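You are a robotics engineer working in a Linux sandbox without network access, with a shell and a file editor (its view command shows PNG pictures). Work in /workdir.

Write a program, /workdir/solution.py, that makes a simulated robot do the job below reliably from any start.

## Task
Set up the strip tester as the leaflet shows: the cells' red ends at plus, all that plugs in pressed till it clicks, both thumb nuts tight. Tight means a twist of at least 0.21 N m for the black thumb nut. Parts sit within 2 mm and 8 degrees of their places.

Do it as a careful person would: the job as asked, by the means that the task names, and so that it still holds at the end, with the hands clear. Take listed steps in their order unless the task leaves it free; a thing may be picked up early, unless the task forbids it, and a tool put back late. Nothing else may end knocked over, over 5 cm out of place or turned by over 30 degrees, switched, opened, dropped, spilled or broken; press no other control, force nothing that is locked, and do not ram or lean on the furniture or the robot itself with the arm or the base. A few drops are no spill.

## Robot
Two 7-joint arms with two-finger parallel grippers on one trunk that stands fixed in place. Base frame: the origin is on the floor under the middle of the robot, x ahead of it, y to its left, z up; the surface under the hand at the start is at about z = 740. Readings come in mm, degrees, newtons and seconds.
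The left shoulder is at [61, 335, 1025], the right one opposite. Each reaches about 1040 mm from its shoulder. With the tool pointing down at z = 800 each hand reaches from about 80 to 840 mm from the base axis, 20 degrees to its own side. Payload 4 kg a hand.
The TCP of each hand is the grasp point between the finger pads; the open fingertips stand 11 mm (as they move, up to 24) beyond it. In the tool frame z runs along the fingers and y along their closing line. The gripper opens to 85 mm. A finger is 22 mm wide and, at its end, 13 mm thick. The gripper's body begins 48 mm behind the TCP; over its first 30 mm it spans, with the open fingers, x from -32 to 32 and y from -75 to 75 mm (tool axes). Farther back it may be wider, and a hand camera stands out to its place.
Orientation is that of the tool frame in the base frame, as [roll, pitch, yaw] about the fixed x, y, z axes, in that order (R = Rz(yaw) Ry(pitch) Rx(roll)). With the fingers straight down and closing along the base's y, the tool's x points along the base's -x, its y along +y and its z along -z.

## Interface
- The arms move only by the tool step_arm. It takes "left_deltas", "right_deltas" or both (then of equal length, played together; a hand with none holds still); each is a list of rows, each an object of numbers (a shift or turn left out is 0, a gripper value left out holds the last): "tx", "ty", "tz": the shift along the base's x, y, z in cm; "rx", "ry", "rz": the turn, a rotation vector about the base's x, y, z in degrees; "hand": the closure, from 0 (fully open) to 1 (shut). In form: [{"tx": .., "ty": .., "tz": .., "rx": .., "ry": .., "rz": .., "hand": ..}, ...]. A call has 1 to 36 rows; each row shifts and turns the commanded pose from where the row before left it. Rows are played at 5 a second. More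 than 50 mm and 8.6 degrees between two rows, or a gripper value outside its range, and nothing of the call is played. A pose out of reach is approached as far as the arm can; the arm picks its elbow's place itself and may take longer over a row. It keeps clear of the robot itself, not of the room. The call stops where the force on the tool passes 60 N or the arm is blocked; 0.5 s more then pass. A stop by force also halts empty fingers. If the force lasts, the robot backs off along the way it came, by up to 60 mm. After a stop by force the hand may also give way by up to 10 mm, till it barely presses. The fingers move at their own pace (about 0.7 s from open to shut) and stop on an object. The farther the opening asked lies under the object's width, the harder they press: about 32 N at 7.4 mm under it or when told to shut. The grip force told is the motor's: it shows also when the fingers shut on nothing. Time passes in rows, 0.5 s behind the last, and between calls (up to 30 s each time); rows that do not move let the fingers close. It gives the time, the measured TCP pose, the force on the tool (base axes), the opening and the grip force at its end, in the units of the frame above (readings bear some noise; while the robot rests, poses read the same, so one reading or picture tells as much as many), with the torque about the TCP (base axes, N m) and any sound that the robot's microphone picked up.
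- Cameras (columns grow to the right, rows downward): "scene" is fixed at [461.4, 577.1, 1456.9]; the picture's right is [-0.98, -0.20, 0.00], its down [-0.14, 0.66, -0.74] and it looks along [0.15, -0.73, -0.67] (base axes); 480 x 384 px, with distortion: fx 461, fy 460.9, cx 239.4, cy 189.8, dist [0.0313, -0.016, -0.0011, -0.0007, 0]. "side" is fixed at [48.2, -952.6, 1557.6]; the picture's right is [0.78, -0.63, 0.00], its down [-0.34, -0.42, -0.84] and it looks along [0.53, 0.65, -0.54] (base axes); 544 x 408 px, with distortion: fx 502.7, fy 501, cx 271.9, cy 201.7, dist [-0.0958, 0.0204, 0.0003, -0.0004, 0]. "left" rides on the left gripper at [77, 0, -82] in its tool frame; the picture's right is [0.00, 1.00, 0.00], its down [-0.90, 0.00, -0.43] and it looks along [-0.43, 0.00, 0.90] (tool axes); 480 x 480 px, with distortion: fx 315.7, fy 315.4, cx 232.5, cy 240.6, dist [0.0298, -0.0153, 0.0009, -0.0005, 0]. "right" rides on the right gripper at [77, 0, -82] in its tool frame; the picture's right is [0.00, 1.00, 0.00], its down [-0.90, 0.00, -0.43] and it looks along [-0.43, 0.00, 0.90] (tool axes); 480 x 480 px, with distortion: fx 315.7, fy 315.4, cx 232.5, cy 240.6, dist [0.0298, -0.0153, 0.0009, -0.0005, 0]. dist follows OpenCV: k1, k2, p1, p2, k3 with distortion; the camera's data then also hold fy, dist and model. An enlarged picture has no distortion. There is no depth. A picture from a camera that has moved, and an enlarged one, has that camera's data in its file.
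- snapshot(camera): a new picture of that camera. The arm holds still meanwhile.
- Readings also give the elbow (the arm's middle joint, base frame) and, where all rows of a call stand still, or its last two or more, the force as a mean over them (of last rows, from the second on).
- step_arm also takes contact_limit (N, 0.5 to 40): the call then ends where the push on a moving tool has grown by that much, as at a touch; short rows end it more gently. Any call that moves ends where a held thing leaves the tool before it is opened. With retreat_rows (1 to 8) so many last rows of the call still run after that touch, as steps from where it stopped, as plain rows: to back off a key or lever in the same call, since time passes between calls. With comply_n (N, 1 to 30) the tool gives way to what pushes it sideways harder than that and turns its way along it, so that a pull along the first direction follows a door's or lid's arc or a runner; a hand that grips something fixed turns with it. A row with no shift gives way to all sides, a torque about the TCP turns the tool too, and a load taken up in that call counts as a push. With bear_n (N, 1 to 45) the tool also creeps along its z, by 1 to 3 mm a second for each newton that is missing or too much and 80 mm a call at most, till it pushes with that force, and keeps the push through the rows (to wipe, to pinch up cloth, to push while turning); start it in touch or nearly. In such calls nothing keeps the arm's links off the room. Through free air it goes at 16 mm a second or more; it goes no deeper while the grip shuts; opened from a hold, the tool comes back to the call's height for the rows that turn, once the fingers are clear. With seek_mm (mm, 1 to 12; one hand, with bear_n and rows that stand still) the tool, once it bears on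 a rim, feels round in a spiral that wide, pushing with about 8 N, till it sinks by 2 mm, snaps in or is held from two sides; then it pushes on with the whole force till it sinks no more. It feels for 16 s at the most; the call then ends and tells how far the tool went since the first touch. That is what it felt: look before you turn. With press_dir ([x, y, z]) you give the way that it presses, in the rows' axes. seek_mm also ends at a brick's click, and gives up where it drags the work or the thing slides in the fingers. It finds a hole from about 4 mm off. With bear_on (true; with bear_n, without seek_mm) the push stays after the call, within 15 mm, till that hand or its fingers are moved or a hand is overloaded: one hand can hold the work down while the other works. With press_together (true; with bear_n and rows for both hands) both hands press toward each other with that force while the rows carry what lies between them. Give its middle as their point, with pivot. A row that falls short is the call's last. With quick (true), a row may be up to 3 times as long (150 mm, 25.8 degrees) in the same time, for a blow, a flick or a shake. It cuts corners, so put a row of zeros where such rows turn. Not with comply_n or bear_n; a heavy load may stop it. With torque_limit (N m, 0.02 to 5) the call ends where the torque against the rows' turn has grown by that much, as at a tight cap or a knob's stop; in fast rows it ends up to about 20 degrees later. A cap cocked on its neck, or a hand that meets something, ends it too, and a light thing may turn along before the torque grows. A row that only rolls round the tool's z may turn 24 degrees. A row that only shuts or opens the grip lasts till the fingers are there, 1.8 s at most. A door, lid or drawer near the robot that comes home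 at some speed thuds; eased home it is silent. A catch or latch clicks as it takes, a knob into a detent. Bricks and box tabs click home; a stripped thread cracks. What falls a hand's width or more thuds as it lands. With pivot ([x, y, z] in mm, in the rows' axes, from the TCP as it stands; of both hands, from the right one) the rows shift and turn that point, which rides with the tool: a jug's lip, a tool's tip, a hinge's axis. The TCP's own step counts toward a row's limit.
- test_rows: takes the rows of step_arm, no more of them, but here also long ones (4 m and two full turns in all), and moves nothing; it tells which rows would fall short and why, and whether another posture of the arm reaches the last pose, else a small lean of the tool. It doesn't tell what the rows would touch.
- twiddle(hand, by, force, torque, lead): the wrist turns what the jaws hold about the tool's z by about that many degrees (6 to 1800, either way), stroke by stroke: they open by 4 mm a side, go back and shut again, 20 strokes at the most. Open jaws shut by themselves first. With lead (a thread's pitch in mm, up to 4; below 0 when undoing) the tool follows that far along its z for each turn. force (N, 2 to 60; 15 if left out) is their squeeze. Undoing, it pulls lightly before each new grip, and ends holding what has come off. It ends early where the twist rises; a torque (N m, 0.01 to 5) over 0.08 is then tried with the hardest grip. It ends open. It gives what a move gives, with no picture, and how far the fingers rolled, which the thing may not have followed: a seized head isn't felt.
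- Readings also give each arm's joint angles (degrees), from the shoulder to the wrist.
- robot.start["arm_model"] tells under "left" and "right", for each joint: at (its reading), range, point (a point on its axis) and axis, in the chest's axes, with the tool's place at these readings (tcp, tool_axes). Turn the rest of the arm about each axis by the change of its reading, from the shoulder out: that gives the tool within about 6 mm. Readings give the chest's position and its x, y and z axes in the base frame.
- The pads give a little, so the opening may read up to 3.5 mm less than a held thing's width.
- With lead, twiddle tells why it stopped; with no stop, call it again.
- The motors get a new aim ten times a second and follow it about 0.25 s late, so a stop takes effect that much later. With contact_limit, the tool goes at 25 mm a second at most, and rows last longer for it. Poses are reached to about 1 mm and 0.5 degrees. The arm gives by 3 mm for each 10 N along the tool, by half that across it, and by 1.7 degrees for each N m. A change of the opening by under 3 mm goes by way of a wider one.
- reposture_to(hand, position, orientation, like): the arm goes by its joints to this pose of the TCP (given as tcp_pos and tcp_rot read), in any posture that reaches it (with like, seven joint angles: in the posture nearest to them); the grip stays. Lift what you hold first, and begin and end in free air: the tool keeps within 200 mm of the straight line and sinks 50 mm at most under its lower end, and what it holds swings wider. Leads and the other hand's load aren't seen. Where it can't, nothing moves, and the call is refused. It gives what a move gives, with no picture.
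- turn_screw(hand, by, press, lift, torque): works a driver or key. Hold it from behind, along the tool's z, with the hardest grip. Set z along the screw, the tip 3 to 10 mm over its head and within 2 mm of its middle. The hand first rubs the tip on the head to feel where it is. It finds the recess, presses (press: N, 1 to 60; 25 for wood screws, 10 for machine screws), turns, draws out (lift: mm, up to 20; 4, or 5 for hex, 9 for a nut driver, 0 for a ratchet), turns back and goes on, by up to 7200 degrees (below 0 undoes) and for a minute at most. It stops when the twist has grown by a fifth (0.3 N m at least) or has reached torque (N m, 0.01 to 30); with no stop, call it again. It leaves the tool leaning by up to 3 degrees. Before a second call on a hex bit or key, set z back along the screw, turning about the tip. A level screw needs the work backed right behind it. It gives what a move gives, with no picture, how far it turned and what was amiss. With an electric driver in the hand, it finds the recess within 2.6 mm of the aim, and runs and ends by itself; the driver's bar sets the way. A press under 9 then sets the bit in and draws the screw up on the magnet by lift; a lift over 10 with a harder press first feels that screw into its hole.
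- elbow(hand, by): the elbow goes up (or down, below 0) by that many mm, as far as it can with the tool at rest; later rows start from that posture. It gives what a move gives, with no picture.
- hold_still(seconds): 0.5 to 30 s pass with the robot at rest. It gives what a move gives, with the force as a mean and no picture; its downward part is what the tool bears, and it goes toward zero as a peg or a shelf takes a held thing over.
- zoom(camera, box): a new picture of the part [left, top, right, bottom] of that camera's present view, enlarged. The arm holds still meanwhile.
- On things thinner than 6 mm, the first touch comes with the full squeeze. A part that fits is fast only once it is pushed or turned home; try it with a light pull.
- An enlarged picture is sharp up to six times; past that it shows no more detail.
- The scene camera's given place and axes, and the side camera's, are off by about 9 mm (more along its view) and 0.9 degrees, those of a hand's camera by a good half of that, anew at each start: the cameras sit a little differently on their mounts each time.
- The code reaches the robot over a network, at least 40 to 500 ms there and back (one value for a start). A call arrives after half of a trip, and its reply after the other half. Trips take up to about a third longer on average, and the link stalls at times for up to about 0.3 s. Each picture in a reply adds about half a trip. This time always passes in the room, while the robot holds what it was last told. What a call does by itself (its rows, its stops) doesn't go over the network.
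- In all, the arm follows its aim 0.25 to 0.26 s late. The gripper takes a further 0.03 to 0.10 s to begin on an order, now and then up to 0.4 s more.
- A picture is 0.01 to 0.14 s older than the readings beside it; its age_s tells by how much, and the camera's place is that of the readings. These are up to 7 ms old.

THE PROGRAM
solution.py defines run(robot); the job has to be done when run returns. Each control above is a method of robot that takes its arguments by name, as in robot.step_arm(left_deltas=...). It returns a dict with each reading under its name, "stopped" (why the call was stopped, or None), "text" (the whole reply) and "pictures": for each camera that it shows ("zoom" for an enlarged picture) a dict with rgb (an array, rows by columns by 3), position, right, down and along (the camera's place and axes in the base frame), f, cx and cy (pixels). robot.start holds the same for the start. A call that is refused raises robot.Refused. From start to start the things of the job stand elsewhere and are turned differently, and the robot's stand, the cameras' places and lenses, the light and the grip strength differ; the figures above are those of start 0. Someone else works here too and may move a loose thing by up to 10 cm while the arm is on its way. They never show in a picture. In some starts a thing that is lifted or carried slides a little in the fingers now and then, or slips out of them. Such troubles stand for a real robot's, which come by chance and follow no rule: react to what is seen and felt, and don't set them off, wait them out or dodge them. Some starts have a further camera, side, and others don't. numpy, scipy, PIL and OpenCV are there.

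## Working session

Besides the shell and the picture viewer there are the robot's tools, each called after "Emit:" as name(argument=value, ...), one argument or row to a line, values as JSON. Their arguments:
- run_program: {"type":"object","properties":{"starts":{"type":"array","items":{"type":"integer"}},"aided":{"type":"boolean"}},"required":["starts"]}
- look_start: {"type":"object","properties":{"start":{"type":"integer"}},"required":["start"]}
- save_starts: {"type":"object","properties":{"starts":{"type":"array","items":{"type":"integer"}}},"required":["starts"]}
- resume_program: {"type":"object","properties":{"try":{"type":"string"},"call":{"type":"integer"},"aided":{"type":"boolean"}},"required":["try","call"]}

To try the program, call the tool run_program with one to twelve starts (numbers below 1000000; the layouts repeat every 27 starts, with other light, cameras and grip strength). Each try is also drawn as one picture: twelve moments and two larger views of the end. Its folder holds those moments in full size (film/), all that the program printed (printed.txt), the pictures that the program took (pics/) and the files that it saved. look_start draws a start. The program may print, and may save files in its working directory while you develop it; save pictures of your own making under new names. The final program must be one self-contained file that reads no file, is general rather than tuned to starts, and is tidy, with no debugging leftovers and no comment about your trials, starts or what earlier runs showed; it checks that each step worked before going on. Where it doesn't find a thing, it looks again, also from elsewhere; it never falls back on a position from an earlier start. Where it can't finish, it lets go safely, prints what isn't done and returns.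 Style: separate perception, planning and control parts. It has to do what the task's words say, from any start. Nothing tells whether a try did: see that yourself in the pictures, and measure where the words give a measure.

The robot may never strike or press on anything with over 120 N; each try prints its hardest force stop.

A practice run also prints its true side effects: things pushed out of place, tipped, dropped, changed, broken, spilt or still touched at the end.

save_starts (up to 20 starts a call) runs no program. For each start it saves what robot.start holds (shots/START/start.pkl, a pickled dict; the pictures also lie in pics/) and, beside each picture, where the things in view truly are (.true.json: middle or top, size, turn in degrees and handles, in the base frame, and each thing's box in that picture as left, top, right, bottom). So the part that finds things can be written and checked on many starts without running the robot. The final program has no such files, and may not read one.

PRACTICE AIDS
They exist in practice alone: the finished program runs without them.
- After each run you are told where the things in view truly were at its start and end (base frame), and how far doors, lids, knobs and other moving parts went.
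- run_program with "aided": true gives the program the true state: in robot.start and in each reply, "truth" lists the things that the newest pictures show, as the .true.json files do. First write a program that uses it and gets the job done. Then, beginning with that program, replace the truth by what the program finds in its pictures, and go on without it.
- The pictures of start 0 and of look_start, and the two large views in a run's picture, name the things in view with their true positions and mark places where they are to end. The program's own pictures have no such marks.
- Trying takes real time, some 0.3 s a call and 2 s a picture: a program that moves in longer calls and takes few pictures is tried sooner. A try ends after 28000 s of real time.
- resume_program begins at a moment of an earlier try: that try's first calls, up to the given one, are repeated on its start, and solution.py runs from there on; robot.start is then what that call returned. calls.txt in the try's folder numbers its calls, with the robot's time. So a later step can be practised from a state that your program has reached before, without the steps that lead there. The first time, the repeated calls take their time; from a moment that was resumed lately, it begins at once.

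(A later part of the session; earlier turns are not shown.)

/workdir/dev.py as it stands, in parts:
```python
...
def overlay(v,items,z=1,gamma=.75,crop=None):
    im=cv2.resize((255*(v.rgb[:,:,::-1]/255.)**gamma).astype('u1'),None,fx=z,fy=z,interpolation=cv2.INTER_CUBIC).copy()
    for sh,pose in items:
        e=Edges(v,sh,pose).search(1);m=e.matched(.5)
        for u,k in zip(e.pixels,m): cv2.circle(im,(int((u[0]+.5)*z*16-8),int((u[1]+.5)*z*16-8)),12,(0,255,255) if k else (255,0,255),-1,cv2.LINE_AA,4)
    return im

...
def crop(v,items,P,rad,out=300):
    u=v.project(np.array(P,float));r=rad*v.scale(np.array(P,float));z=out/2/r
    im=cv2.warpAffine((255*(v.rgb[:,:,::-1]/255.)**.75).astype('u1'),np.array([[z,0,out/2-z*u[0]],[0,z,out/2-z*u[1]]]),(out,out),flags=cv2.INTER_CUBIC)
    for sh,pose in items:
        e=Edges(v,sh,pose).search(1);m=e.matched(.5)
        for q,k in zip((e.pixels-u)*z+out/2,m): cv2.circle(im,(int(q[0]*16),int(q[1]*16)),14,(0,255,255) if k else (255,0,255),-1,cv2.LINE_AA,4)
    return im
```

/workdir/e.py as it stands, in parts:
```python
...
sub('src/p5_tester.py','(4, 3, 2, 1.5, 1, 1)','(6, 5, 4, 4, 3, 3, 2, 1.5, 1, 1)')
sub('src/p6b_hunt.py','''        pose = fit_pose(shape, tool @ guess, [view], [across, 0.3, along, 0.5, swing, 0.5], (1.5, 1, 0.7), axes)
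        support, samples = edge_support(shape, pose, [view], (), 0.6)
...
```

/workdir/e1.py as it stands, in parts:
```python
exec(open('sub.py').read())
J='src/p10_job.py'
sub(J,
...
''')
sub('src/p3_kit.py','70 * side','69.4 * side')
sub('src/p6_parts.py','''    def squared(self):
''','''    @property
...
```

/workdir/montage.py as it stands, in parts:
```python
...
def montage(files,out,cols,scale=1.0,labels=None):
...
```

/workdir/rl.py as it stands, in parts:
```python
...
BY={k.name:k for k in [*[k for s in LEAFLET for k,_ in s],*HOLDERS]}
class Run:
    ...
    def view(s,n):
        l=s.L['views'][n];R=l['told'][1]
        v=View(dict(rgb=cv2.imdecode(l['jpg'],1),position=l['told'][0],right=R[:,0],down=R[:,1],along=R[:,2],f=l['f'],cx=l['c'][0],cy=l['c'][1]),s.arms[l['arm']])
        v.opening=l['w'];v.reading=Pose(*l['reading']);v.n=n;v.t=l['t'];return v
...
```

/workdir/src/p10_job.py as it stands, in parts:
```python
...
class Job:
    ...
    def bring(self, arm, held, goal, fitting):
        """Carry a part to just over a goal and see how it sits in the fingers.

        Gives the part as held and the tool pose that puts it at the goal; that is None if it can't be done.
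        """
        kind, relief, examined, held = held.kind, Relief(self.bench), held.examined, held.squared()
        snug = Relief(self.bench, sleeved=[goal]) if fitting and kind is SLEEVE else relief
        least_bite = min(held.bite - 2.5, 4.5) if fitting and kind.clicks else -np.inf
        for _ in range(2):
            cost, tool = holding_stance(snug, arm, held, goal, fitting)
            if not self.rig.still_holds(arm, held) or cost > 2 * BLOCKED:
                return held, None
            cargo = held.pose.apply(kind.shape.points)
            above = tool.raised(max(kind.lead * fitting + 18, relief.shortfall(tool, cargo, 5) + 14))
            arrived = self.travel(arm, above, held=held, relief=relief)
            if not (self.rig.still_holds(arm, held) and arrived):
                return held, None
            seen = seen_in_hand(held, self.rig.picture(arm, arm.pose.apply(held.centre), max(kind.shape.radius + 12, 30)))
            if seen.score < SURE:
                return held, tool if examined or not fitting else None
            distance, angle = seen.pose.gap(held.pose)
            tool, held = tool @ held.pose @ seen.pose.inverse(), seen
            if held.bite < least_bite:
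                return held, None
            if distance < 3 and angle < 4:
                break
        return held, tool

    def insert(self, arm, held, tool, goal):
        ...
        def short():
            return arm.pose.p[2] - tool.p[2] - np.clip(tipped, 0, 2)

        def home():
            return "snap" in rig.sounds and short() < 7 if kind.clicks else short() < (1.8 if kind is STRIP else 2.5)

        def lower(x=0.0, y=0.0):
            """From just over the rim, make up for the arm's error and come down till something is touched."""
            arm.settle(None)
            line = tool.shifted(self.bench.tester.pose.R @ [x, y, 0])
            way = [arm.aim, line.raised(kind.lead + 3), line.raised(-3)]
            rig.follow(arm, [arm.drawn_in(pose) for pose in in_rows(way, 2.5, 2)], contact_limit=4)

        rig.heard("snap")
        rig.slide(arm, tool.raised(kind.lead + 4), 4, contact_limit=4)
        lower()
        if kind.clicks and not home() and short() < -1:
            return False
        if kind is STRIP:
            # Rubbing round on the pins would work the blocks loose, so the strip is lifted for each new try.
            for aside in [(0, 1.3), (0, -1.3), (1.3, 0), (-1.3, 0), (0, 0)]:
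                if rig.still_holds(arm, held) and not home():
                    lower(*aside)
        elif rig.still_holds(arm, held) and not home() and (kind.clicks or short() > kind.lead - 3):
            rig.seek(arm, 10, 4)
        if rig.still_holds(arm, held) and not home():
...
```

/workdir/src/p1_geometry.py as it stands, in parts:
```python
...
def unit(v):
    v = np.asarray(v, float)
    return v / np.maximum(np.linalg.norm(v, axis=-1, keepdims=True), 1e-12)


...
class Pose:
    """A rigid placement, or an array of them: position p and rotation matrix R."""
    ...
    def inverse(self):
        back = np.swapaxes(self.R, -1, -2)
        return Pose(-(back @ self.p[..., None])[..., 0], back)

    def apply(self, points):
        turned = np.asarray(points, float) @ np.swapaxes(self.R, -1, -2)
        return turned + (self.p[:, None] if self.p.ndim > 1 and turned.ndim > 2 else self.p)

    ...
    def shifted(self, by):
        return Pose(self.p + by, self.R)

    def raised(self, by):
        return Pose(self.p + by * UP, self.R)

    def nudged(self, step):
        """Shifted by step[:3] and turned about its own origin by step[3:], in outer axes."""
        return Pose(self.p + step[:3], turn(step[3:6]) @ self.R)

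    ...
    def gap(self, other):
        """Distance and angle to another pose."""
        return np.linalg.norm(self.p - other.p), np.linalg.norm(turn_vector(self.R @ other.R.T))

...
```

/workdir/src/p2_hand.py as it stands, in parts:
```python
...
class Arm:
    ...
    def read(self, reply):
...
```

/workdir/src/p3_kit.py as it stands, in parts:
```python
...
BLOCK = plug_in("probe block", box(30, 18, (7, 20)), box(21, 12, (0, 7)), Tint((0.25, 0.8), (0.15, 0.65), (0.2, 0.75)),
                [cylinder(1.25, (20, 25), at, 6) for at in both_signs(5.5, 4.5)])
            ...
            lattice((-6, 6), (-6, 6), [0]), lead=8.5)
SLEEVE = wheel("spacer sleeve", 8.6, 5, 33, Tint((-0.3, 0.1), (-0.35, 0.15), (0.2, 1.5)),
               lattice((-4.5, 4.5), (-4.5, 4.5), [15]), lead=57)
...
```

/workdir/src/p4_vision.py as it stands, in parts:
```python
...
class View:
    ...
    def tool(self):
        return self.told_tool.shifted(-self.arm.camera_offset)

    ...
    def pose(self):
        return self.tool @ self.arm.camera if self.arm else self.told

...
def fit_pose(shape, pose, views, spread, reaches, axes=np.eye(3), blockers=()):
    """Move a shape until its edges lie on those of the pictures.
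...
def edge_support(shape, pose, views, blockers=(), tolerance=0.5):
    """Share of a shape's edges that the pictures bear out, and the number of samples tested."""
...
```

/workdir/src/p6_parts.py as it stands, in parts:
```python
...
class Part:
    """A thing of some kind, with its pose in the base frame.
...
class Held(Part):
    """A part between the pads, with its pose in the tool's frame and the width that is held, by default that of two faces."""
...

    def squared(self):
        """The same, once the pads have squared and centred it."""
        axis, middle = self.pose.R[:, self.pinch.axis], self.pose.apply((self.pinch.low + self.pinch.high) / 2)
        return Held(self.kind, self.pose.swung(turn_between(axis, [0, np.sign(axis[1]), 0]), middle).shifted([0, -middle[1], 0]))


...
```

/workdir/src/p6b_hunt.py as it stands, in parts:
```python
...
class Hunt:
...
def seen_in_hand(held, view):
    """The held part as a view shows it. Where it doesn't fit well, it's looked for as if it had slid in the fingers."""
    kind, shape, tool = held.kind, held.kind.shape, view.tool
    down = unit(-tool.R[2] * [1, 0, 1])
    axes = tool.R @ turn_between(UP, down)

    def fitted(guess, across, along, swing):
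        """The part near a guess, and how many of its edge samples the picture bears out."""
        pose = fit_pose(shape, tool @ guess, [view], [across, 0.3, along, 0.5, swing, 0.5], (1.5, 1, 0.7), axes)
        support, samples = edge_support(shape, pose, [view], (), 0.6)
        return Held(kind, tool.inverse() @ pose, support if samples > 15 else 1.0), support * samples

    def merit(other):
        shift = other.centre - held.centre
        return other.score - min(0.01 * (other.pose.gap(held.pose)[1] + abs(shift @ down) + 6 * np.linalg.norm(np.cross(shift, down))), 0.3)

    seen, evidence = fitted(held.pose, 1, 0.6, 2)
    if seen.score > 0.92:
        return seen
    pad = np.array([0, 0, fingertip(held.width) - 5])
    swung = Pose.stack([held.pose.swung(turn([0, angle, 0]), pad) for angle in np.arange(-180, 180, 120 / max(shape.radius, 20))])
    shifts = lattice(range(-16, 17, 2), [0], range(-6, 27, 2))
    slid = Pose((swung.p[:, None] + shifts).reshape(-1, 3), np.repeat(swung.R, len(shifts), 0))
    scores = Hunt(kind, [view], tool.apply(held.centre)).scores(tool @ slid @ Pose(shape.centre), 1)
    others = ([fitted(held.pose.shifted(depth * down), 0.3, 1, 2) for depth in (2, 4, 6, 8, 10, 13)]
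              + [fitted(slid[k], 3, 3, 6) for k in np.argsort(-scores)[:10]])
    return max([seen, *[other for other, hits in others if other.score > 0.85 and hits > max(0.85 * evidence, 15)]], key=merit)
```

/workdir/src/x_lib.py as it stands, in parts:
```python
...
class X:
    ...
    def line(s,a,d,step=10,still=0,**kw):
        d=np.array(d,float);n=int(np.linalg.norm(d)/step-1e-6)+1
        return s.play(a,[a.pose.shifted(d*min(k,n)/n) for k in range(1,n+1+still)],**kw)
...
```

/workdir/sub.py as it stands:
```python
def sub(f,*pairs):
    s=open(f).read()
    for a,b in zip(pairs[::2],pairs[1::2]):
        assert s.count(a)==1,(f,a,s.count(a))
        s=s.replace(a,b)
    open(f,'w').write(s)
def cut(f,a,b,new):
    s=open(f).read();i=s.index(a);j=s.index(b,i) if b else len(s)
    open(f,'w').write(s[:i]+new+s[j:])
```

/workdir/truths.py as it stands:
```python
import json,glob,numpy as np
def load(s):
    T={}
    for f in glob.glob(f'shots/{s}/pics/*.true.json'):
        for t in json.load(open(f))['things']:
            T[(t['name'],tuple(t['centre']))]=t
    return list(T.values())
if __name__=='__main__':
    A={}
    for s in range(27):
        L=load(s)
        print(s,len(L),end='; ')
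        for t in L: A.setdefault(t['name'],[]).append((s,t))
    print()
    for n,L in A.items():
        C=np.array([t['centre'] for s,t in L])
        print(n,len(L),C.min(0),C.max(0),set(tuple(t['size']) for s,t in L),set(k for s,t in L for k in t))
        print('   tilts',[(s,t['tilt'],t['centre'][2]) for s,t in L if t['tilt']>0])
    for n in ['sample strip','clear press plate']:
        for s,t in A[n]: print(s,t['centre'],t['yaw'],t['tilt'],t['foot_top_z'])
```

View /workdir/v/a.png

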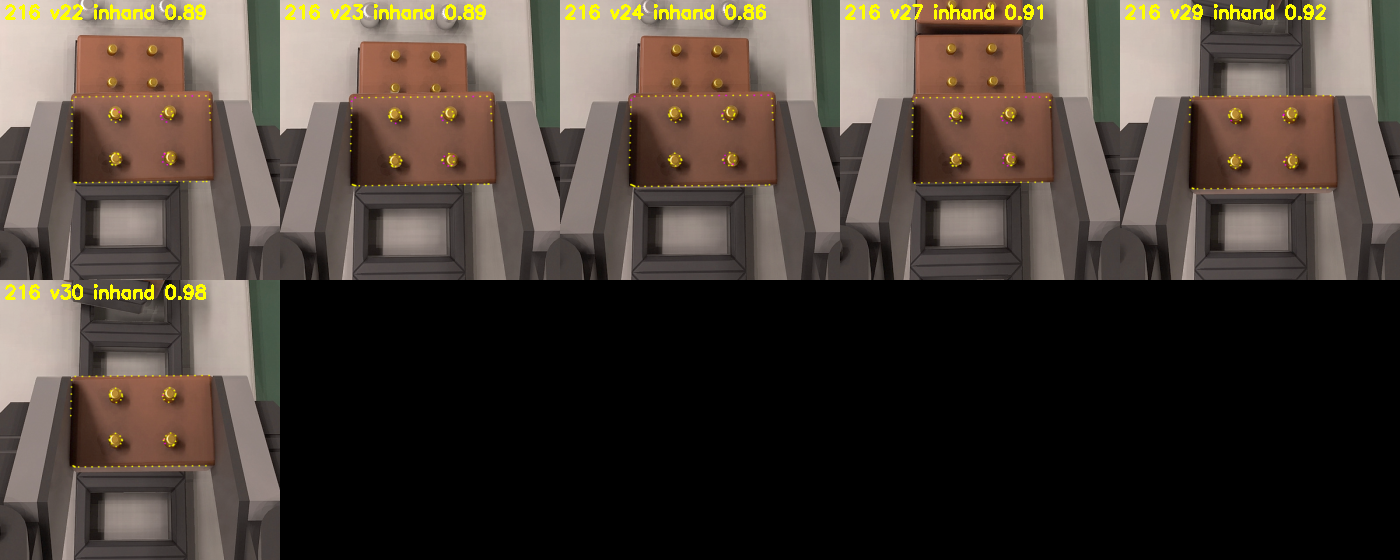

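```bash
cd /workdir; export OMP_NUM_THREADS=1 OPENBLAS_NUM_THREADS=1; cat > t_a.py <<'E'
exec(open('rl.py').read())
r=Run('216');o=[];lab=[]
for n in (22,27):
    f=[f for f in r.fits if f['v'][0]==n][-1];v=r.view(n)
    for key in 'ab':
        p=Part(BLOCK,Pose(*f[key]));o.append(crop(v,[p.placed],Part(BLOCK,Pose(*f['a'])).centre+[0,0,5],21,520));lab.append(f'{n}{key}')
montage(o,'v/a.png',2,1,lab)
E
python3 t_a.py; sed -n 1,200p src/p4_vision.py
```

```text
# ======================================================================================
# Perception: pictures and the fitting of shapes to them
# ======================================================================================

class View:
    """One picture, with the camera that took it. arm is the arm that carries the camera."""

    def __init__(self, picture, arm=None):
        self.rgb = picture["rgb"]
        axes = np.array([picture["right"], picture["down"], picture["along"]], float).T
        self.told = Pose(picture["position"], Rotation.from_matrix(axes).as_matrix())
        self.focal = np.array([picture["f"], picture.get("fy", picture["f"])], float)
        self.centre = np.array([picture["cx"], picture["cy"]], float)
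        self.radial = picture.get("dist", (0.0, 0.0))[:2]
        self.size = np.array(self.rgb.shape[1::-1])
        self.arm = arm
        self.told_tool = self.told @ CAMERA_MOUNT.inverse()
        self.reading = arm.pose if arm else None
        self.opening = arm.opening if arm else None
        self.cache = {}

    @property
    def tool(self):
        return self.told_tool.shifted(-self.arm.camera_offset)

    @property
    def pose(self):
        return self.tool @ self.arm.camera if self.arm else self.told

    def project(self, points):
        q = self.pose.local(points)
        flat = q[..., :2] / np.maximum(q[..., 2:], 1e-3)
        square = np.minimum((flat ** 2).sum(-1, keepdims=True), 1.5)
        return flat * (1 + self.radial[0] * square + self.radial[1] * square ** 2) * self.focal + self.centre

    def ray(self, pixels):
        flat = (np.asarray(pixels, float) - self.centre) / self.focal
        return np.concatenate([flat, np.ones_like(flat[..., :1])], -1) @ self.pose.R.T

    def on_level(self, pixels, z):
        ray = self.ray(pixels)
        return self.pose.p + ray * (z - self.pose.p[2]) / np.minimum(ray[..., 2:], -1e-6)

    def scale(self, points):
        """Pixels per millimetre at these points."""
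        return self.focal[0] / np.maximum(self.pose.local(points)[..., 2], 1.0)

    def sample(self, image, pixels, interpolation=cv2.INTER_LINEAR):
        grid = np.clip(pixels, -9, 9999).astype(np.float32)
        if grid.ndim == 2:
            return cv2.remap(image, grid[None], None, interpolation)[0] if len(grid) else image[0, :0]
        return cv2.remap(image, grid, None, interpolation)

    def remember(self, key, make):
        if key not in self.cache:
            self.cache[key] = make()
        return self.cache[key]

    @property
    def clear(self):
        """Mask of the pixels that the camera's own fingers leave free."""
        def make():
            mask = np.ones(self.rgb.shape[:2], np.uint8)
            for spans in finger_boxes(self.opening) if self.arm else ():
                corners = list(itertools.product(*[(max(low - 0.4, -75), high + 0.4) for low, high in spans]))
                pixels = np.clip(self.project(self.tool.apply(corners)), -3e4, 3e4)
                cv2.fillConvexPoly(mask, cv2.convexHull(pixels.astype(np.int32)), 0)
            mask[:2] = mask[-2:] = mask[:, :2] = mask[:, -2:] = 0
            return mask
        return self.remember("clear", make)

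    def shows(self, points):
        return self.sample(self.clear, self.project(points), cv2.INTER_NEAREST) > 0

    @property
    def colours(self):
        """The picture, with the colour of the tester's deck as (1, 1, 1)."""
        return self.rgb / self.arm.white

    @property
    def channels(self):
        """Brightness and two colour differences, lightly smoothed, in fortieths of a grey level."""
        def make():
            r, g, b = np.moveaxis(self.rgb.astype(np.float32), 2, 0)
            return np.int16(40 * cv2.GaussianBlur(np.dstack([(r + g + b) / 3, r - g, (r + g) / 2 - b]), (0, 0), 0.8))
        return self.remember("channels", make)


class Edges:
    """The edges of a shape that should show in a view, and the picture's edges found beside them."""

    def __init__(self, view, shape, pose, blockers=()):
        self.view = view
        eye = view.pose.p
        index, rim = shape.visible_edges(pose.local(eye))
        points = pose.apply(shape.points[index])
        keep = view.shows(points)
        for other, place in blockers:
            sight = unit(pose.apply(shape.centre) - eye)
            offset = place.apply(other.centre) - eye
            if np.linalg.norm(np.cross(offset, sight)) < other.radius + shape.radius:
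                keep &= ~other.hides(place.local(eye), place.local(points), -0.2)
        index, points = index[keep], points[keep]
        self.rim, self.local = rim[keep], shape.points[index]
        self.pixels, self.scale = view.project(points), view.scale(points)
        self.along = unit(view.project(points + 0.1 * shape.tangents[index] @ pose.R.T) - self.pixels)
        across = self.along[:, ::-1] * [-1, 1]
        outward = view.project(points + 0.1 * (shape.one + shape.other)[index] @ pose.R.T) - self.pixels
        self.across = across * np.where((across * outward).sum(1) < 0, -1, 1)[:, None]
        self.offset = np.zeros(len(index))
        self.found = np.zeros(len(index), bool)

    def search(self, reach):
        """Find the picture's edge within reach (mm) of each sample."""
        if not len(self.local):
            return self
        width = max(reach * self.scale.mean(), 1.2)
        stride = max(width / 14, 1.0)
        steps = np.arange(-int(width / stride) - 3, int(width / stride) + 4) * stride
        line = self.pixels[:, None] + self.across[:, None] * steps[:, None]
        profile = np.mean([self.view.sample(self.view.channels, line + k * self.along[:, None]) for k in (-1.5, 0, 1.5)], 0) / 40
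        strength = np.linalg.norm(profile[:, 2:] - profile[:, :-2], axis=2) / (profile[..., 0].mean(1, keepdims=True) + 40)
        free = self.view.sample(self.view.clear, line, cv2.INTER_NEAREST)
        strength = strength * free[:, 2:] * free[:, :-2]
        middle, places = strength[:, 1:-1], steps[2:-2]
        peaks = (middle >= strength[:, 2:]) & (middle > strength[:, :-2]) & (middle > 0.025)
        merit = peaks * np.sqrt(np.maximum(middle, 0)) * np.exp(-0.5 * (places / (0.7 * width)) ** 2)
        best, rows = merit.argmax(1), np.arange(len(merit))
        before, at, after = (strength[rows, best + k] for k in range(3))
        fraction = 0.5 * (before - after) / np.minimum(before - 2 * at + after, -1e-9)
        self.offset = places[best] + stride * np.clip(fraction, -0.5, 0.5)
        self.found = merit.max(1) > 0
        return self

    def planes(self):
        """The found samples, and normals (camera axes) of the planes of sight through their edges."""
        across = self.across[self.found]
        hit = self.pixels[self.found] + across * self.offset[self.found, None]
        depth = -(across * (hit - self.view.centre)).sum(1)
        return self.local[self.found], unit(np.c_[across * self.view.focal, depth])

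    def matched(self, tolerance):
        return self.found & (np.abs(self.offset) < np.maximum(tolerance * self.scale, 0.9))


def fit_pose(shape, pose, views, spread, reaches, axes=np.eye(3), blockers=()):
    """Move a shape until its edges lie on those of the pictures.

    spread holds how far the pose may be off: three shifts (mm) and three turns (degrees) along axes.
    """
    spread = np.asarray(spread, float) + 1e-4
    basis = np.kron(np.eye(2), axes)
    moved = np.zeros(6)
    for reach in reaches:
        points, normals, eyes = [np.zeros((0, 3))], [np.zeros((0, 3))], [np.zeros((0, 3))]
        for view in views:
            local, normal = Edges(view, shape, pose, blockers).search(reach).planes()
            points.append(local)
            normals.append(normal @ view.pose.R.T)
            eyes.append(np.tile(view.pose.p, (len(local), 1)))
        points, normals, eyes = map(np.vstack, (points, normals, eyes))
        if len(points) < 8:
            break
        for _ in range(4):
            world = pose.apply(points)
            error = ((world - eyes) * normals).sum(1)
            slope = np.c_[normals, np.radians(np.cross(world - pose.p, normals))] @ basis
            weight = 1 / (1 + (error / (0.35 * reach)) ** 2) ** 2 / (0.3 + 0.4 * reach) ** 2
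            step = -np.linalg.solve(slope.T @ (slope * weight[:, None]) + np.diag(spread ** -2),
                                    slope.T @ (weight * error) + moved * spread ** -2)
            moved += step
            pose = pose.nudged(basis @ step)
    return pose


def edge_support(shape, pose, views, blockers=(), tolerance=0.5):
    """Share of a shape's edges that the pictures bear out, and the number of samples tested."""
    hits = count = 0.0
    for view in views:
        edges = Edges(view, shape, pose, blockers).search(2 * tolerance)
        weight = np.where(edges.rim, 1.0, 0.6)
        hits += weight[edges.matched(tolerance)].sum()
        count += weight.sum()
    return hits / max(count, 1.0), count
```

View /workdir/v/a.png

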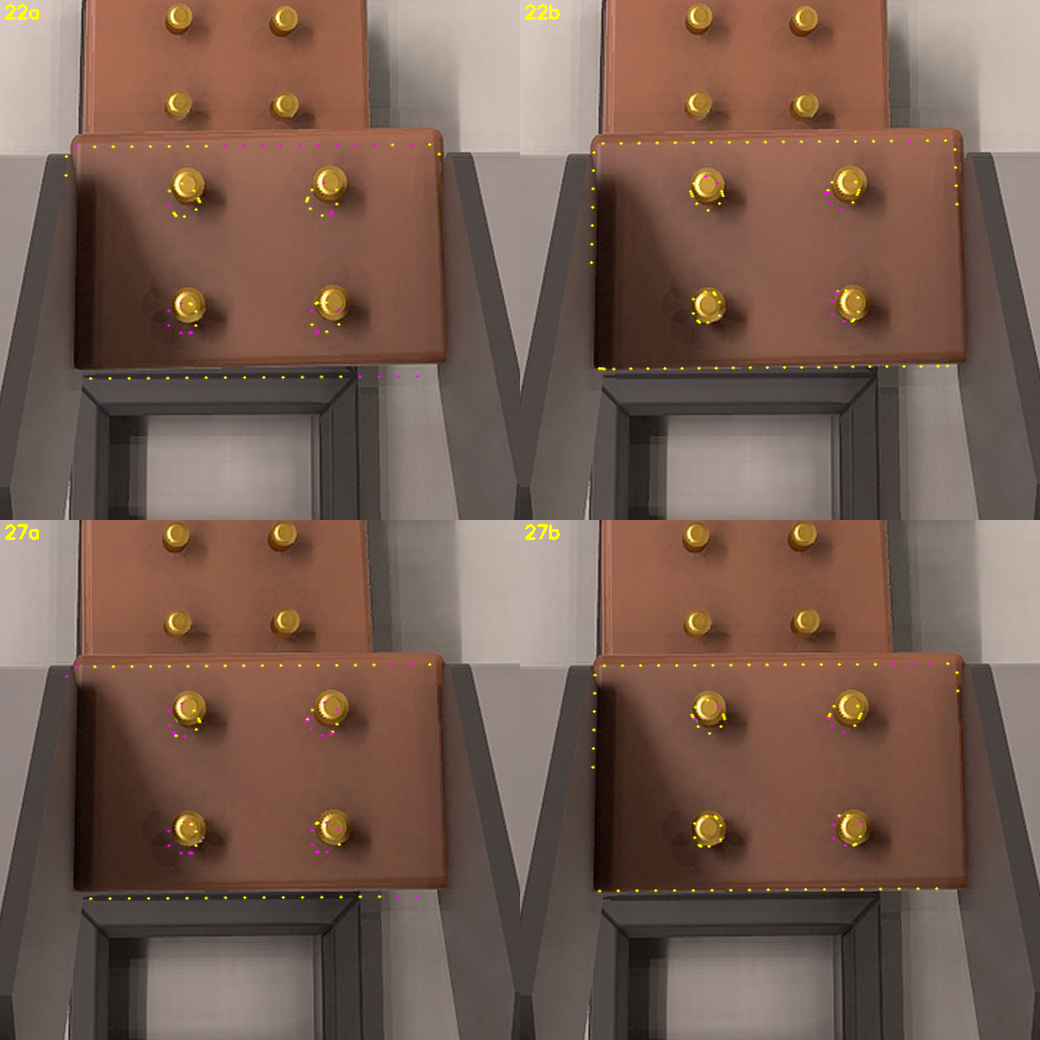

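```bash
cd /workdir; export OMP_NUM_THREADS=1 OPENBLAS_NUM_THREADS=1; cat > e2.py <<'E'
exec(open('sub.py').read())
J='src/p10_job.py'
sub(J,'''        least_bite = min(held.bite - 2.5, 4.5) if fitting and kind.clicks else -np.inf
''','','''            if held.bite < least_bite:
                return held, None
''','',
'''line.raised(kind.lead + 3), line.raised(-3)]''','''line.raised(kind.lead + 3), line.raised(-6 if kind.clicks else -3)]''',
'''        if kind.clicks and not home() and short() < -1:
''','''        if kind.clicks and not home() and short() < -4:
''')
cut('src/p6_parts.py','''    @property
    def bite(self):''','''    def squared(self):''','')
sub('src/p6b_hunt.py','''    others = ([fitted(held.pose.shifted(depth * down), 0.3, 1, 2) for depth in (2, 4, 6, 8, 10, 13)]
''','''    others = ([fitted(held.pose.shifted(depth * down + aside * np.cross(down, [0, 1, 0])), 0.4, 1, 2)
               for depth in (0, 2, 4, 6, 8, 10, 13) for aside in (-1.2, 0, 1.2)]
''')
E
python3 e2.py; cat > t_ih.py <<'E'
exec(open('rl.py').read())
np.set_printoptions(precision=1,floatmode='fixed')
n=0;low=[]
for d in sorted(glob.glob('runs/02[0-9]*_start*')):
    if not os.path.exists(d+'/log.pkl'): continue
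    r=Run(d)
    for f in r.fits:
        if f['by']!='inhand': continue
        a,b=Pose(*f['a']),Pose(*f['b'])
        if f['s']>.92 and a.gap(b)[0]<2.5 and a.gap(b)[1]<5: continue
        v=r.view(f['v'][0]);h=Held(BY[f['kind']],v.tool.inverse()@a);s=seen_in_hand(h,v);new=v.tool@s.pose;n+=1
        old=Held(h.kind,v.tool.inverse()@b)
        if np.linalg.norm(old.centre-s.centre)>.8: print(d[14:],v.n,f['kind'],f"old {f['s']:.2f}",old.centre-h.centre,'new %.2f'%s.score,s.centre-h.centre,'%.0f'%s.pose.gap(h.pose)[1],'down',-v.tool.R[2])
print(n)
E
time python3 t_ih.py
```

```text
173 36 probe block old 0.81 [ 0.2  0.3 -0.0] new 0.93 [ 1.2  0.2 -0.9] 1 down [0.3 0.0 0.9]
180 25 probe block old 0.91 [-0.0  0.1  0.9] new 0.97 [-0.8  0.1  1.2] 4 down [-0.0  0.0  1.0]
180 31 probe block old 0.90 [0.4 0.1 0.3] new 0.95 [ 1.1  0.0 -0.4] 1 down [0.0 0.0 1.0]
180 95 relay old 0.84 [ 0.2  0.0 -0.1] new 0.94 [-0.9  0.2  1.2] 1 down [-0.0  0.0  1.0]
180 98 green lamp old 0.88 [-0.2  0.0  1.4] new 0.96 [-1.0  0.0  2.1] 0 down [-0.0  0.0  1.0]
183 28 probe block old 0.93 [-0.8 -0.2  3.4] new 0.99 [ 0.5 -0.2  2.0] 0 down [-0.3  0.0  0.9]
183 52 spacer sleeve old 0.85 [0.8 0.0 0.2] new 0.92 [ 0.7 -0.0  1.7] 1 down [-0.2  0.0  1.0]
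183 83 relay old 0.79 [-0.1  0.0 -0.3] new 1.00 [-1.2  0.2  0.5] 0 down [ 0.0 -0.0  1.0]
183 89 red lamp old 0.83 [0.1 0.2 0.1] new 1.00 [-0.8  0.2  0.8] 1 down [ 0.0 -0.0  1.0]
186 59 end stop old 0.28 [ 0.2 -0.1  0.1] new 0.89 [-0.5 -0.3  8.3] 4 down [0.0 0.0 1.0]
186 71 sample strip old 0.86 [-0.9 -0.2  1.6] new 0.87 [-0.9 -0.3 -0.1] 0 down [ 0.0 -0.0  1.0]
188 68 cell old 0.78 [-0.1 -0.0 -0.1] new 1.00 [-1.1 -0.0  0.2] 2 down [0.2 0.0 1.0]
188 75 fuse old 0.77 [-0.1 -0.0  0.1] new 0.87 [-0.9 -0.0  0.9] 1 down [-0.0  0.0  1.0]
166 48 probe block old 0.64 [-0.2  0.2 -0.1] new 0.96 [1.4 0.1 0.6] 1 down [-0.8 -0.0  0.6]
166 60 end stop old 0.97 [-0.6 -0.2  3.9] new 0.97 [-0.2 -0.1  3.1] 2 down [-0.2  0.0  1.0]
166 84 sample strip old 0.80 [0.1 0.1 0.1] new 0.85 [-0.9  0.2 -0.1] 0 down [0.0 0.0 1.0]
166 108 cell old 0.96 [-0.9  0.2 -1.3] new 0.96 [-1.8  0.2  0.3] 5 down [0.0 0.0 1.0]
166 130 relay old 0.80 [0.1 0.1 0.1] new 0.91 [ 1.3 -0.1 -0.8] 0 down [0.0 0.0 1.0]
182 46 spacer sleeve old 0.82 [ 0.4 -0.0 -0.0] new 0.93 [ 1.0  0.1 -1.0] 0 down [ 0.0 -0.0  1.0]
182 87 fuse old 0.87 [-0.3 -0.0  1.8] new 0.86 [-1.2 -0.1  2.5] 0 down [-0.0  0.0  1.0]
185 65 spacer sleeve old 0.88 [ 0.1  0.1 -0.1] new 0.97 [ 1.0  0.0 -1.4] 1 down [0.0 0.0 1.0]
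187 41 end stop old 0.59 [1.1 0.4 0.4] new 0.98 [0.9 0.5 1.7] 2 down [-0.2  0.0  1.0]
187 44 sample strip old 0.84 [ 0.1 -0.3  0.2] new 0.87 [ 0.1 -0.3  1.1] 1 down [0.0 0.0 1.0]
190 46 spacer sleeve old 0.89 [ 0.5  0.0 -0.0] new 0.96 [ 1.1 -0.0 -0.6] 0 down [-0.2  0.0  1.0]
192 92 red lamp old 0.85 [ 0.1 -0.0  0.1] new 1.00 [-0.5 -0.0  1.0] 1 down [ 0.2 -0.0  1.0]
199 65 cell old 0.92 [-0.7 -0.1 -0.2] new 0.91 [-0.0 -0.1 -0.6] 0 down [-0.2 -0.0  1.0]
201 78 cell old 0.88 [-0.1  0.1 -0.1] new 0.99 [-1.3  0.1  1.4] 0 down [-0.0 -0.0  1.0]
204 82 press plate old 0.64 [ 0.2  0.3 -0.8] new 0.89 [ 8.3 -0.4 -1.0] 1 down [-0.3  0.0  0.9]
205 37 end stop old 0.88 [0.8 0.2 0.3] new 0.87 [-0.1  0.2  1.7] 1 down [-0.2  0.0  1.0]
206 40 probe block old 0.90 [-0.1  0.4  0.2] new 0.95 [ 0.7  0.3 -0.8] 1 down [ 0.2 -0.0  1.0]
206 43 end stop old 0.86 [0.7 0.3 3.3] new 0.92 [-0.2  0.4  4.7] 1 down [ 0.2 -0.0  1.0]
206 58 spacer sleeve old 0.84 [0.4 0.2 0.0] new 0.94 [ 1.1  0.2 -0.8] 0 down [-0.2 -0.0  1.0]
211 42 end stop old 0.91 [-0.1 -0.0  0.8] new 0.97 [-0.9 -0.1  1.6] 0 down [-0.2  0.0  1.0]
211 71 spacer sleeve old 0.86 [ 0.5 -0.0  0.0] new 0.98 [ 1.2 -0.1 -0.6] 0 down [-0.2 -0.0  1.0]
211 99 relay old 1.00 [-12.7  -0.0   5.8] new 0.99 [ 1.1 -0.0  1.0] 1 down [-0.2  0.0  1.0]
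216 22 probe block old 0.89 [-2.1  0.1  3.4] new 0.97 [1.0 0.3 0.4] 1 down [-0.6 -0.1  0.8]
216 23 probe block old 0.89 [-1.2  0.1  1.7] new 0.85 [ 0.1  0.2 -0.0] 0 down [-0.7 -0.1  0.7]
216 27 probe block old 0.91 [-2.1  0.2  3.1] new 0.99 [0.8 0.4 0.4] 1 down [-0.6 -0.1  0.8]
216 134 probe block old 0.43 [ 0.3 -0.0  0.1] new 1.00 [1.3 0.4 0.7] 1 down [-0.5 -0.1  0.9]
216 135 probe block old 0.32 [0.4 0.0 0.2] new 0.98 [1.3 0.4 0.7] 1 down [-0.5 -0.1  0.9]
211
real	3m44.691s
user	3m31.916s
sys	0m1.917s
```

```bash
cd /workdir; export OMP_NUM_THREADS=1 OPENBLAS_NUM_THREADS=1; cat > t_ih2.py <<'E'
exec(open('rl.py').read())
np.set_printoptions(precision=2,floatmode='fixed')
C=collections.defaultdict(list)
for d in sorted(glob.glob('runs/02[3-9]*_start*')):
    if not os.path.exists(d+'/log.pkl') or d.endswith('204'): continue
    r=Run(d);last=-9
    for f in r.fits:
        if f['by']!='inhand': continue
        first=f['v'][0]!=last+1;last=f['v'][0]
        if not first: continue
        k=BY[f['kind']];a=Pose(*f['a']);v=r.view(f['v'][0]);tool=v.tool
        c=a.apply(k.shape.centre);los=unit(tool.R.T@(c-v.pose.p)*[1,0,1]);perp=np.cross([0,1,0],los);ax=tool.R@np.c_[perp,[0,1,0],los]
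        best=None
        for s in(0,-.9,.9):
            p=fit_pose(k.shape,a.shifted(s*ax[:,0]),[v],[2,.3,6,.5,1,.5],(1.5,1,.7),ax);sc=edge_support(k.shape,p,[v],(),.4)[0]
            if best is None or sc>best[0]: best=(sc,p)
        if best[0]>.75: C[k.name].append([*(best[1].apply(k.shape.centre)-c)@ax,best[0]])
for k,v in C.items():
    v=np.array(v);print(k,len(v),'median',np.median(v,0),'mad',1.48*np.median(abs(v-np.median(v,0)),0))
E
time python3 t_ih2.py
```

```text
probe block 103 median [ 0.23  0.05 -0.30  0.89] mad [0.33 0.26 0.86 0.05]
end stop 25 median [0.33 0.00 0.68 0.90] mad [0.31 0.17 0.63 0.06]
sample strip 13 median [ 0.60 -0.17  0.16  0.82] mad [0.35 0.24 0.23 0.02]
spacer sleeve 28 median [ 0.29  0.01 -2.94  0.94] mad [0.38 0.15 0.70 0.07]
press plate 13 median [ 0.12 -0.05  0.27  0.91] mad [0.93 0.28 1.05 0.04]
thumb nut 11 median [0.44 0.01 0.34 0.87] mad [0.31 0.09 0.25 0.02]
cell 23 median [ 0.13 -0.02  1.27  0.88] mad [1.03 0.14 2.32 0.05]
fuse 12 median [ 0.21 -0.02  1.69  0.91] mad [0.44 0.04 2.09 0.03]
relay 11 median [0.34 0.02 0.05 0.88] mad [0.46 0.09 0.59 0.05]
green lamp 12 median [ 0.25 -0.00 -0.10  0.96] mad [0.38 0.14 0.26 0.05]
red lamp 12 median [ 0.34  0.01 -0.02  0.92] mad [0.35 0.15 0.37 0.02]
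real	0m27.690s
user	0m25.427s
sys	0m0.475s
```

```bash
cd /workdir; export OMP_NUM_THREADS=1 OPENBLAS_NUM_THREADS=1; grep -h -A12 sleeve shots/1/pics/*scene*.true.json | head -30; cat > t_a.py <<'E'
exec(open('rl.py').read())
o=[];lab=[]
for s,n in (('182',46),('185',65),('190',46),('206',58)):
    r=Run(s);f=[f for f in r.fits if f['v'][0]==n][-1];v=r.view(n)
    p=Part(SLEEVE,Pose(*f['a']));o.append(crop(v,[p.placed],p.centre+[0,0,5],21,480));lab.append(f'{n}')
montage(o,'v/a.png',2,1,lab)
E
python3 t_a.py
```

```text
{"time_s": 0.0, "things": [{"name": "white end stop", "centre": [659.0, 312.0, 756.0], "size": [28.0, 48.0, 32.0], "yaw": -8.0, "tilt": 0, "foot_top_z": [740.0, 772.0], "box": [139, 263, 167, 294]}, {"name": "spacer sleeve", "centre": [504.0, 147.0, 756.0], "size": [18.0, 17.0, 33.0], "yaw": -71.0, "tilt": 0, "foot_top_z": [740.0, 773.0], "box": [252, 237, 260, 253]}, {"name": "white end stop", "centre": [707.0, 456.0, 756.0], "size": [28.0, 48.0, 32.0], "yaw": -101.0, "tilt": 0, "foot_top_z": [740.0, 772.0], "box": [72, 312, 105, 346]}, {"name": "spacer sleeve", "centre": [772.0, -248.0, 756.0], "size": [18.0, 17.0, 33.0], "yaw": -101.0, "tilt": 0, "foot_top_z": [740.0, 773.0], "box": [219, 113, 226, 126]}, {"name": "sample strip", "centre": [585.0, 35.0, 755.0], "size": [126.0, 34.0, 6.0], "yaw": -90.0, "tilt": 0, "foot_top_z": [752.0, 758.0], "box": [225, 183, 259, 221]}, {"name": "clear press plate", "centre": [591.0, 297.0, 756.0], "size": [238.0, 48.0, 8.0], "yaw": -94.0, "tilt": 0, "foot_top_z": [752.0, 760.0], "box": [139, 239, 226, 338]}, {"name": "brown probe block", "centre": [712.0, 401.0, 752.0], "size": [18.0, 30.0, 25.0], "yaw": -159.0, "tilt": 0, "foot_top_z": [740.0, 765.0], "box": [98, 296, 113, 314]}, {"name": "brown probe block", "centre":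 [534.0, 107.0, 752.0], "size": [18.0, 30.0, 25.0], "yaw": -72.0, "tilt": 0, "foot_top_z": [740.0, 765.0], "box": [243, 224, 257, 235]}, {"name": "brown probe block", "centre": [482.0, 9.0, 752.0], "size": [18.0, 30.0, 25.0], "yaw": 40.0, "tilt": 0, "foot_top_z": [740.0, 765.0], "box": [281, 200, 293, 215]}, {"name": "brown probe block", "centre": [522.0, 189.0, 752.0], "size": [18.0, 30.0, 25.0], "yaw": 92.0, "tilt": 0, "foot_top_z": [740.0, 765.0], "box": [231, 250, 247, 264]}, {"name": "brown probe block", "centre": [638.0, -29.0, 752.0], "size": [18.0, 30.0, 25.0], "yaw": -8.0, "tilt": 0, "foot_top_z": [740.0, 765.0]}, {"name": "brown probe block", "centre": [483.0, 71.0, 752.0], "size": [18.0, 30.0, 25.0], "yaw": 135.0, "tilt": 0, "foot_top_z": [740.0, 765.0], "box": [269, 219, 285, 232]}, {"name": "black thumb nut", "centre": [803.0, -113.0, 747.0], "size": [28.0, 28.0, 15.0], "yaw": -171.0, "tilt": 0, "foot_top_z": [740.0, 755.0], "box": [186, 140, 196, 150]}, {"name": "black thumb nut", "centre": [913.0, -181.0, 747.0], "size": [28.0, 28.0, 15.0], "yaw": -97.0, "tilt": 0, "foot_top_z": [740.0, 755.0], "box": [164, 118, 175, 127]}, {"name": "teal round cell", "centre": [577.0, -73.0, 751.0], "size": [50.0, 14.0, 14.0], "yaw": -3.0, "tilt": 0, "foot_top_z": [744.0, 758.0], "box": [253, 170, 273, 182]}, {"name": "teal round cell", "centre": [677.0, -119.0, 747.0], "size": [50.0, 14.0, 14.0], "yaw": 47.0, "tilt": 0, "foot_top_z": [740.0, 754.0]}]}
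```

View /workdir/v/a.png

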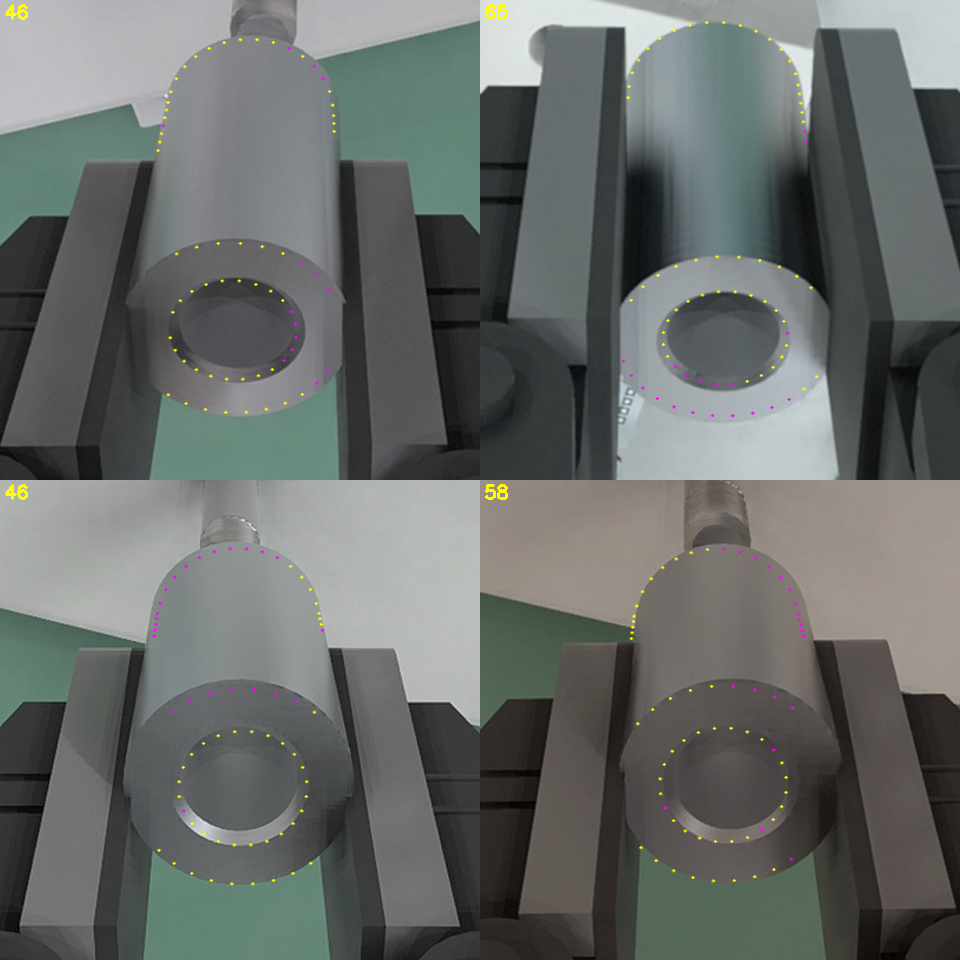

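```bash
cd /workdir; export OMP_NUM_THREADS=1 OPENBLAS_NUM_THREADS=1; cat > e3.py <<'E'
exec(open('sub.py').read())
sub('src/p3_kit.py','8.6, 5, 33,','8.95, 5.3, 33,')
sub('src/p4_vision.py','''axes=np.eye(3), blockers=()):
    """Move''','''axes=np.eye(3), blockers=(), aside=0.0):
    """Move''','''along axes.
    """''','''along axes.
    The search begins so far aside along the first axis.
    """''','''    moved = np.zeros(6)
''','''    moved = np.array([aside, 0, 0, 0, 0, 0], float)
    pose = pose.nudged(basis @ moved)
''')
sub('src/p6b_hunt.py','''    def fitted(guess, across, along, swing):''','''    def fitted(guess, across, along, swing, aside=0.0):''',
'''(1.5, 1, 0.7), axes)''','''(1.5, 1, 0.7), axes, aside=aside)''',
'''fitted(held.pose, 1, 0.6, 2)''','''fitted(held.pose, 0.5, 0.5, 2)''',
'''held.pose.shifted(depth * down + aside * np.cross(down, [0, 1, 0])), 0.4, 1, 2)
               for depth in (0, 2, 4, 6, 8, 10, 13) for aside in (-1.2, 0, 1.2)]''','''held.pose.shifted(depth * down), 0.4, 0.7, 2, aside) for depth in (0, 2, 4, 6, 8, 10, 13) for aside in (-1.2, 0, 1.2)]''')
E
python3 e3.py; python3 t_ih2.py | grep sleeve;  time python3 t_ih.py
```

```text
spacer sleeve 28 median [ 0.23  0.06 -0.18  0.96] mad [0.37 0.19 0.44 0.04]
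173 39 end stop old 0.88 [ 0.3  0.1 -0.1] new 0.94 [-0.6  0.2  0.9] 1 down [-0.3  0.0  0.9]
180 25 probe block old 0.91 [-0.0  0.1  0.9] new 0.97 [-0.8  0.1  1.2] 4 down [-0.0  0.0  1.0]
180 31 probe block old 0.90 [0.4 0.1 0.3] new 0.90 [-0.2  0.1  1.5] 0 down [0.0 0.0 1.0]
180 98 green lamp old 0.88 [-0.2  0.0  1.4] new 0.95 [0.4 0.1 0.2] 1 down [-0.0  0.0  1.0]
183 28 probe block old 0.93 [-0.8 -0.2  3.4] new 0.94 [ 0.0 -0.2  2.1] 2 down [-0.3  0.0  0.9]
186 71 sample strip old 0.86 [-0.9 -0.2  1.6] new 0.89 [-0.6 -0.2 -0.5] 1 down [ 0.0 -0.0  1.0]
166 84 sample strip old 0.80 [0.1 0.1 0.1] new 0.89 [-0.6  0.2 -0.6] 0 down [0.0 0.0 1.0]
166 108 cell old 0.96 [-0.9  0.2 -1.3] new 0.96 [-1.8  0.2  0.3] 5 down [0.0 0.0 1.0]
182 87 fuse old 0.87 [-0.3 -0.0  1.8] new 0.90 [0.3 0.0 0.4] 1 down [-0.0  0.0  1.0]
182 90 relay old 0.89 [0.4 0.0 0.1] new 0.91 [-0.5  0.1  1.6] 1 down [0.0 0.0 1.0]
187 38 end stop old 0.89 [0.3 0.1 0.5] new 0.92 [-0.6  0.3  1.6] 0 down [-0.3  0.0  0.9]
187 41 end stop old 0.59 [1.1 0.4 0.4] new 0.92 [-0.2  0.3  3.1] 2 down [-0.2  0.0  1.0]
187 65 cell old 0.90 [ 0.2  0.1 -0.0] new 0.95 [-0.2  0.1  1.7] 1 down [-0.0  0.0  1.0]
197 60 spacer sleeve old 0.84 [0.9 0.0 0.4] new 0.87 [-0.6 -0.1  1.9] 0 down [-0.3 -0.0  0.9]
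198 51 end stop old 0.98 [-0.2  0.2  2.8] new 0.98 [0.5 0.1 1.7] 1 down [-0.0 -0.0  1.0]
198 79 thumb nut old 0.73 [-0.7 -0.0 -0.4] new 0.90 [-3.5  0.1  2.3] 9 down [-0.0  0.0  1.0]
199 71 fuse old 0.74 [0.6 0.0 0.2] new 0.91 [-0.1 -0.0  1.9] 0 down [ 0.0 -0.0  1.0]
199 74 relay old 0.86 [ 0.1 -0.1  2.8] new 0.96 [-0.3 -0.1  3.8] 1 down [0.0 0.0 1.0]
204 82 press plate old 0.64 [ 0.2  0.3 -0.8] new 0.89 [ 8.3 -0.4 -1.0] 1 down [-0.3  0.0  0.9]
205 37 end stop old 0.88 [0.8 0.2 0.3] new 0.89 [0.3 0.2 0.9] 1 down [-0.2  0.0  1.0]
206 43 end stop old 0.86 [0.7 0.3 3.3] new 0.29 [-0.3  0.1 -0.0] 1 down [ 0.2 -0.0  1.0]
206 70 press plate old 0.91 [ 0.0 -0.0  0.0] new 0.94 [-0.2 -0.1  0.8] 1 down [-0.3  0.0  0.9]
211 99 relay old 1.00 [-12.7  -0.0   5.8] new 0.98 [-1.0  0.0  3.7] 2 down [-0.2  0.0  1.0]
216 22 probe block old 0.89 [-2.1  0.1  3.4] new 0.97 [0.6 0.4 0.4] 2 down [-0.6 -0.1  0.8]
216 23 probe block old 0.89 [-1.2  0.1  1.7] new 0.87 [ 0.0  0.2 -0.0] 0 down [-0.7 -0.1  0.7]
216 27 probe block old 0.91 [-2.1  0.2  3.1] new 0.98 [0.5 0.5 0.1] 2 down [-0.6 -0.1  0.8]
216 134 probe block old 0.43 [ 0.3 -0.0  0.1] new 0.93 [-0.3  0.3  2.2] 2 down [-0.5 -0.1  0.9]
216 135 probe block old 0.32 [0.4 0.0 0.2] new 0.90 [-0.3  0.3  2.2] 2 down [-0.5 -0.1  0.9]
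211
real	3m4.948s
user	3m1.749s
sys	0m1.453s
```

```bash
cd /workdir; export OMP_NUM_THREADS=1 OPENBLAS_NUM_THREADS=1; cat > e4.py <<'E'
exec(open('sub.py').read())
sub('src/p6b_hunt.py','''    return max([seen, *[other for other, hits in others if other.score > 0.85 and hits > max(0.85 * evidence, 15)]], key=merit)''',
'''    rivals = [other for other, hits in others if (other.score > 0.85 or merit(other) > 0.68) and hits > max(0.85 * evidence, 15)]
    return max([seen, *rivals], key=merit)''')
E
python3 e4.py; cat > t_a.py <<'E'
exec(open('rl.py').read())
o=[];lab=[]
for s,n in (('198',79),('204',82),('206',43),('runs/020_start186',59)):
    r=Run(s);f=[f for f in r.fits if f['v'][0]==n][-1];v=r.view(n);k=BY[f['kind']];a=Pose(*f['a'])
    h=Held(k,v.tool.inverse()@a);s=seen_in_hand(h,v);print(s.score,s.centre-h.centre)
    for p in (a,v.tool@s.pose): o.append(cv2.resize(overlay(v,[(k.shape,p)]),(380,380),interpolation=cv2.INTER_AREA));lab.append(f'{n}')
montage(o,'v/a.png',4,1,lab)
E
python3 t_a.py
```

```text
0.9017199017199017 [-3.55  0.06  2.3 ]
0.8851351351351351 [ 8.35 -0.41 -1.01]
0.8442953020134231 [0.64 0.27 3.48]
0.2603471295060081 [ 0.26 -0.04  0.08]
```

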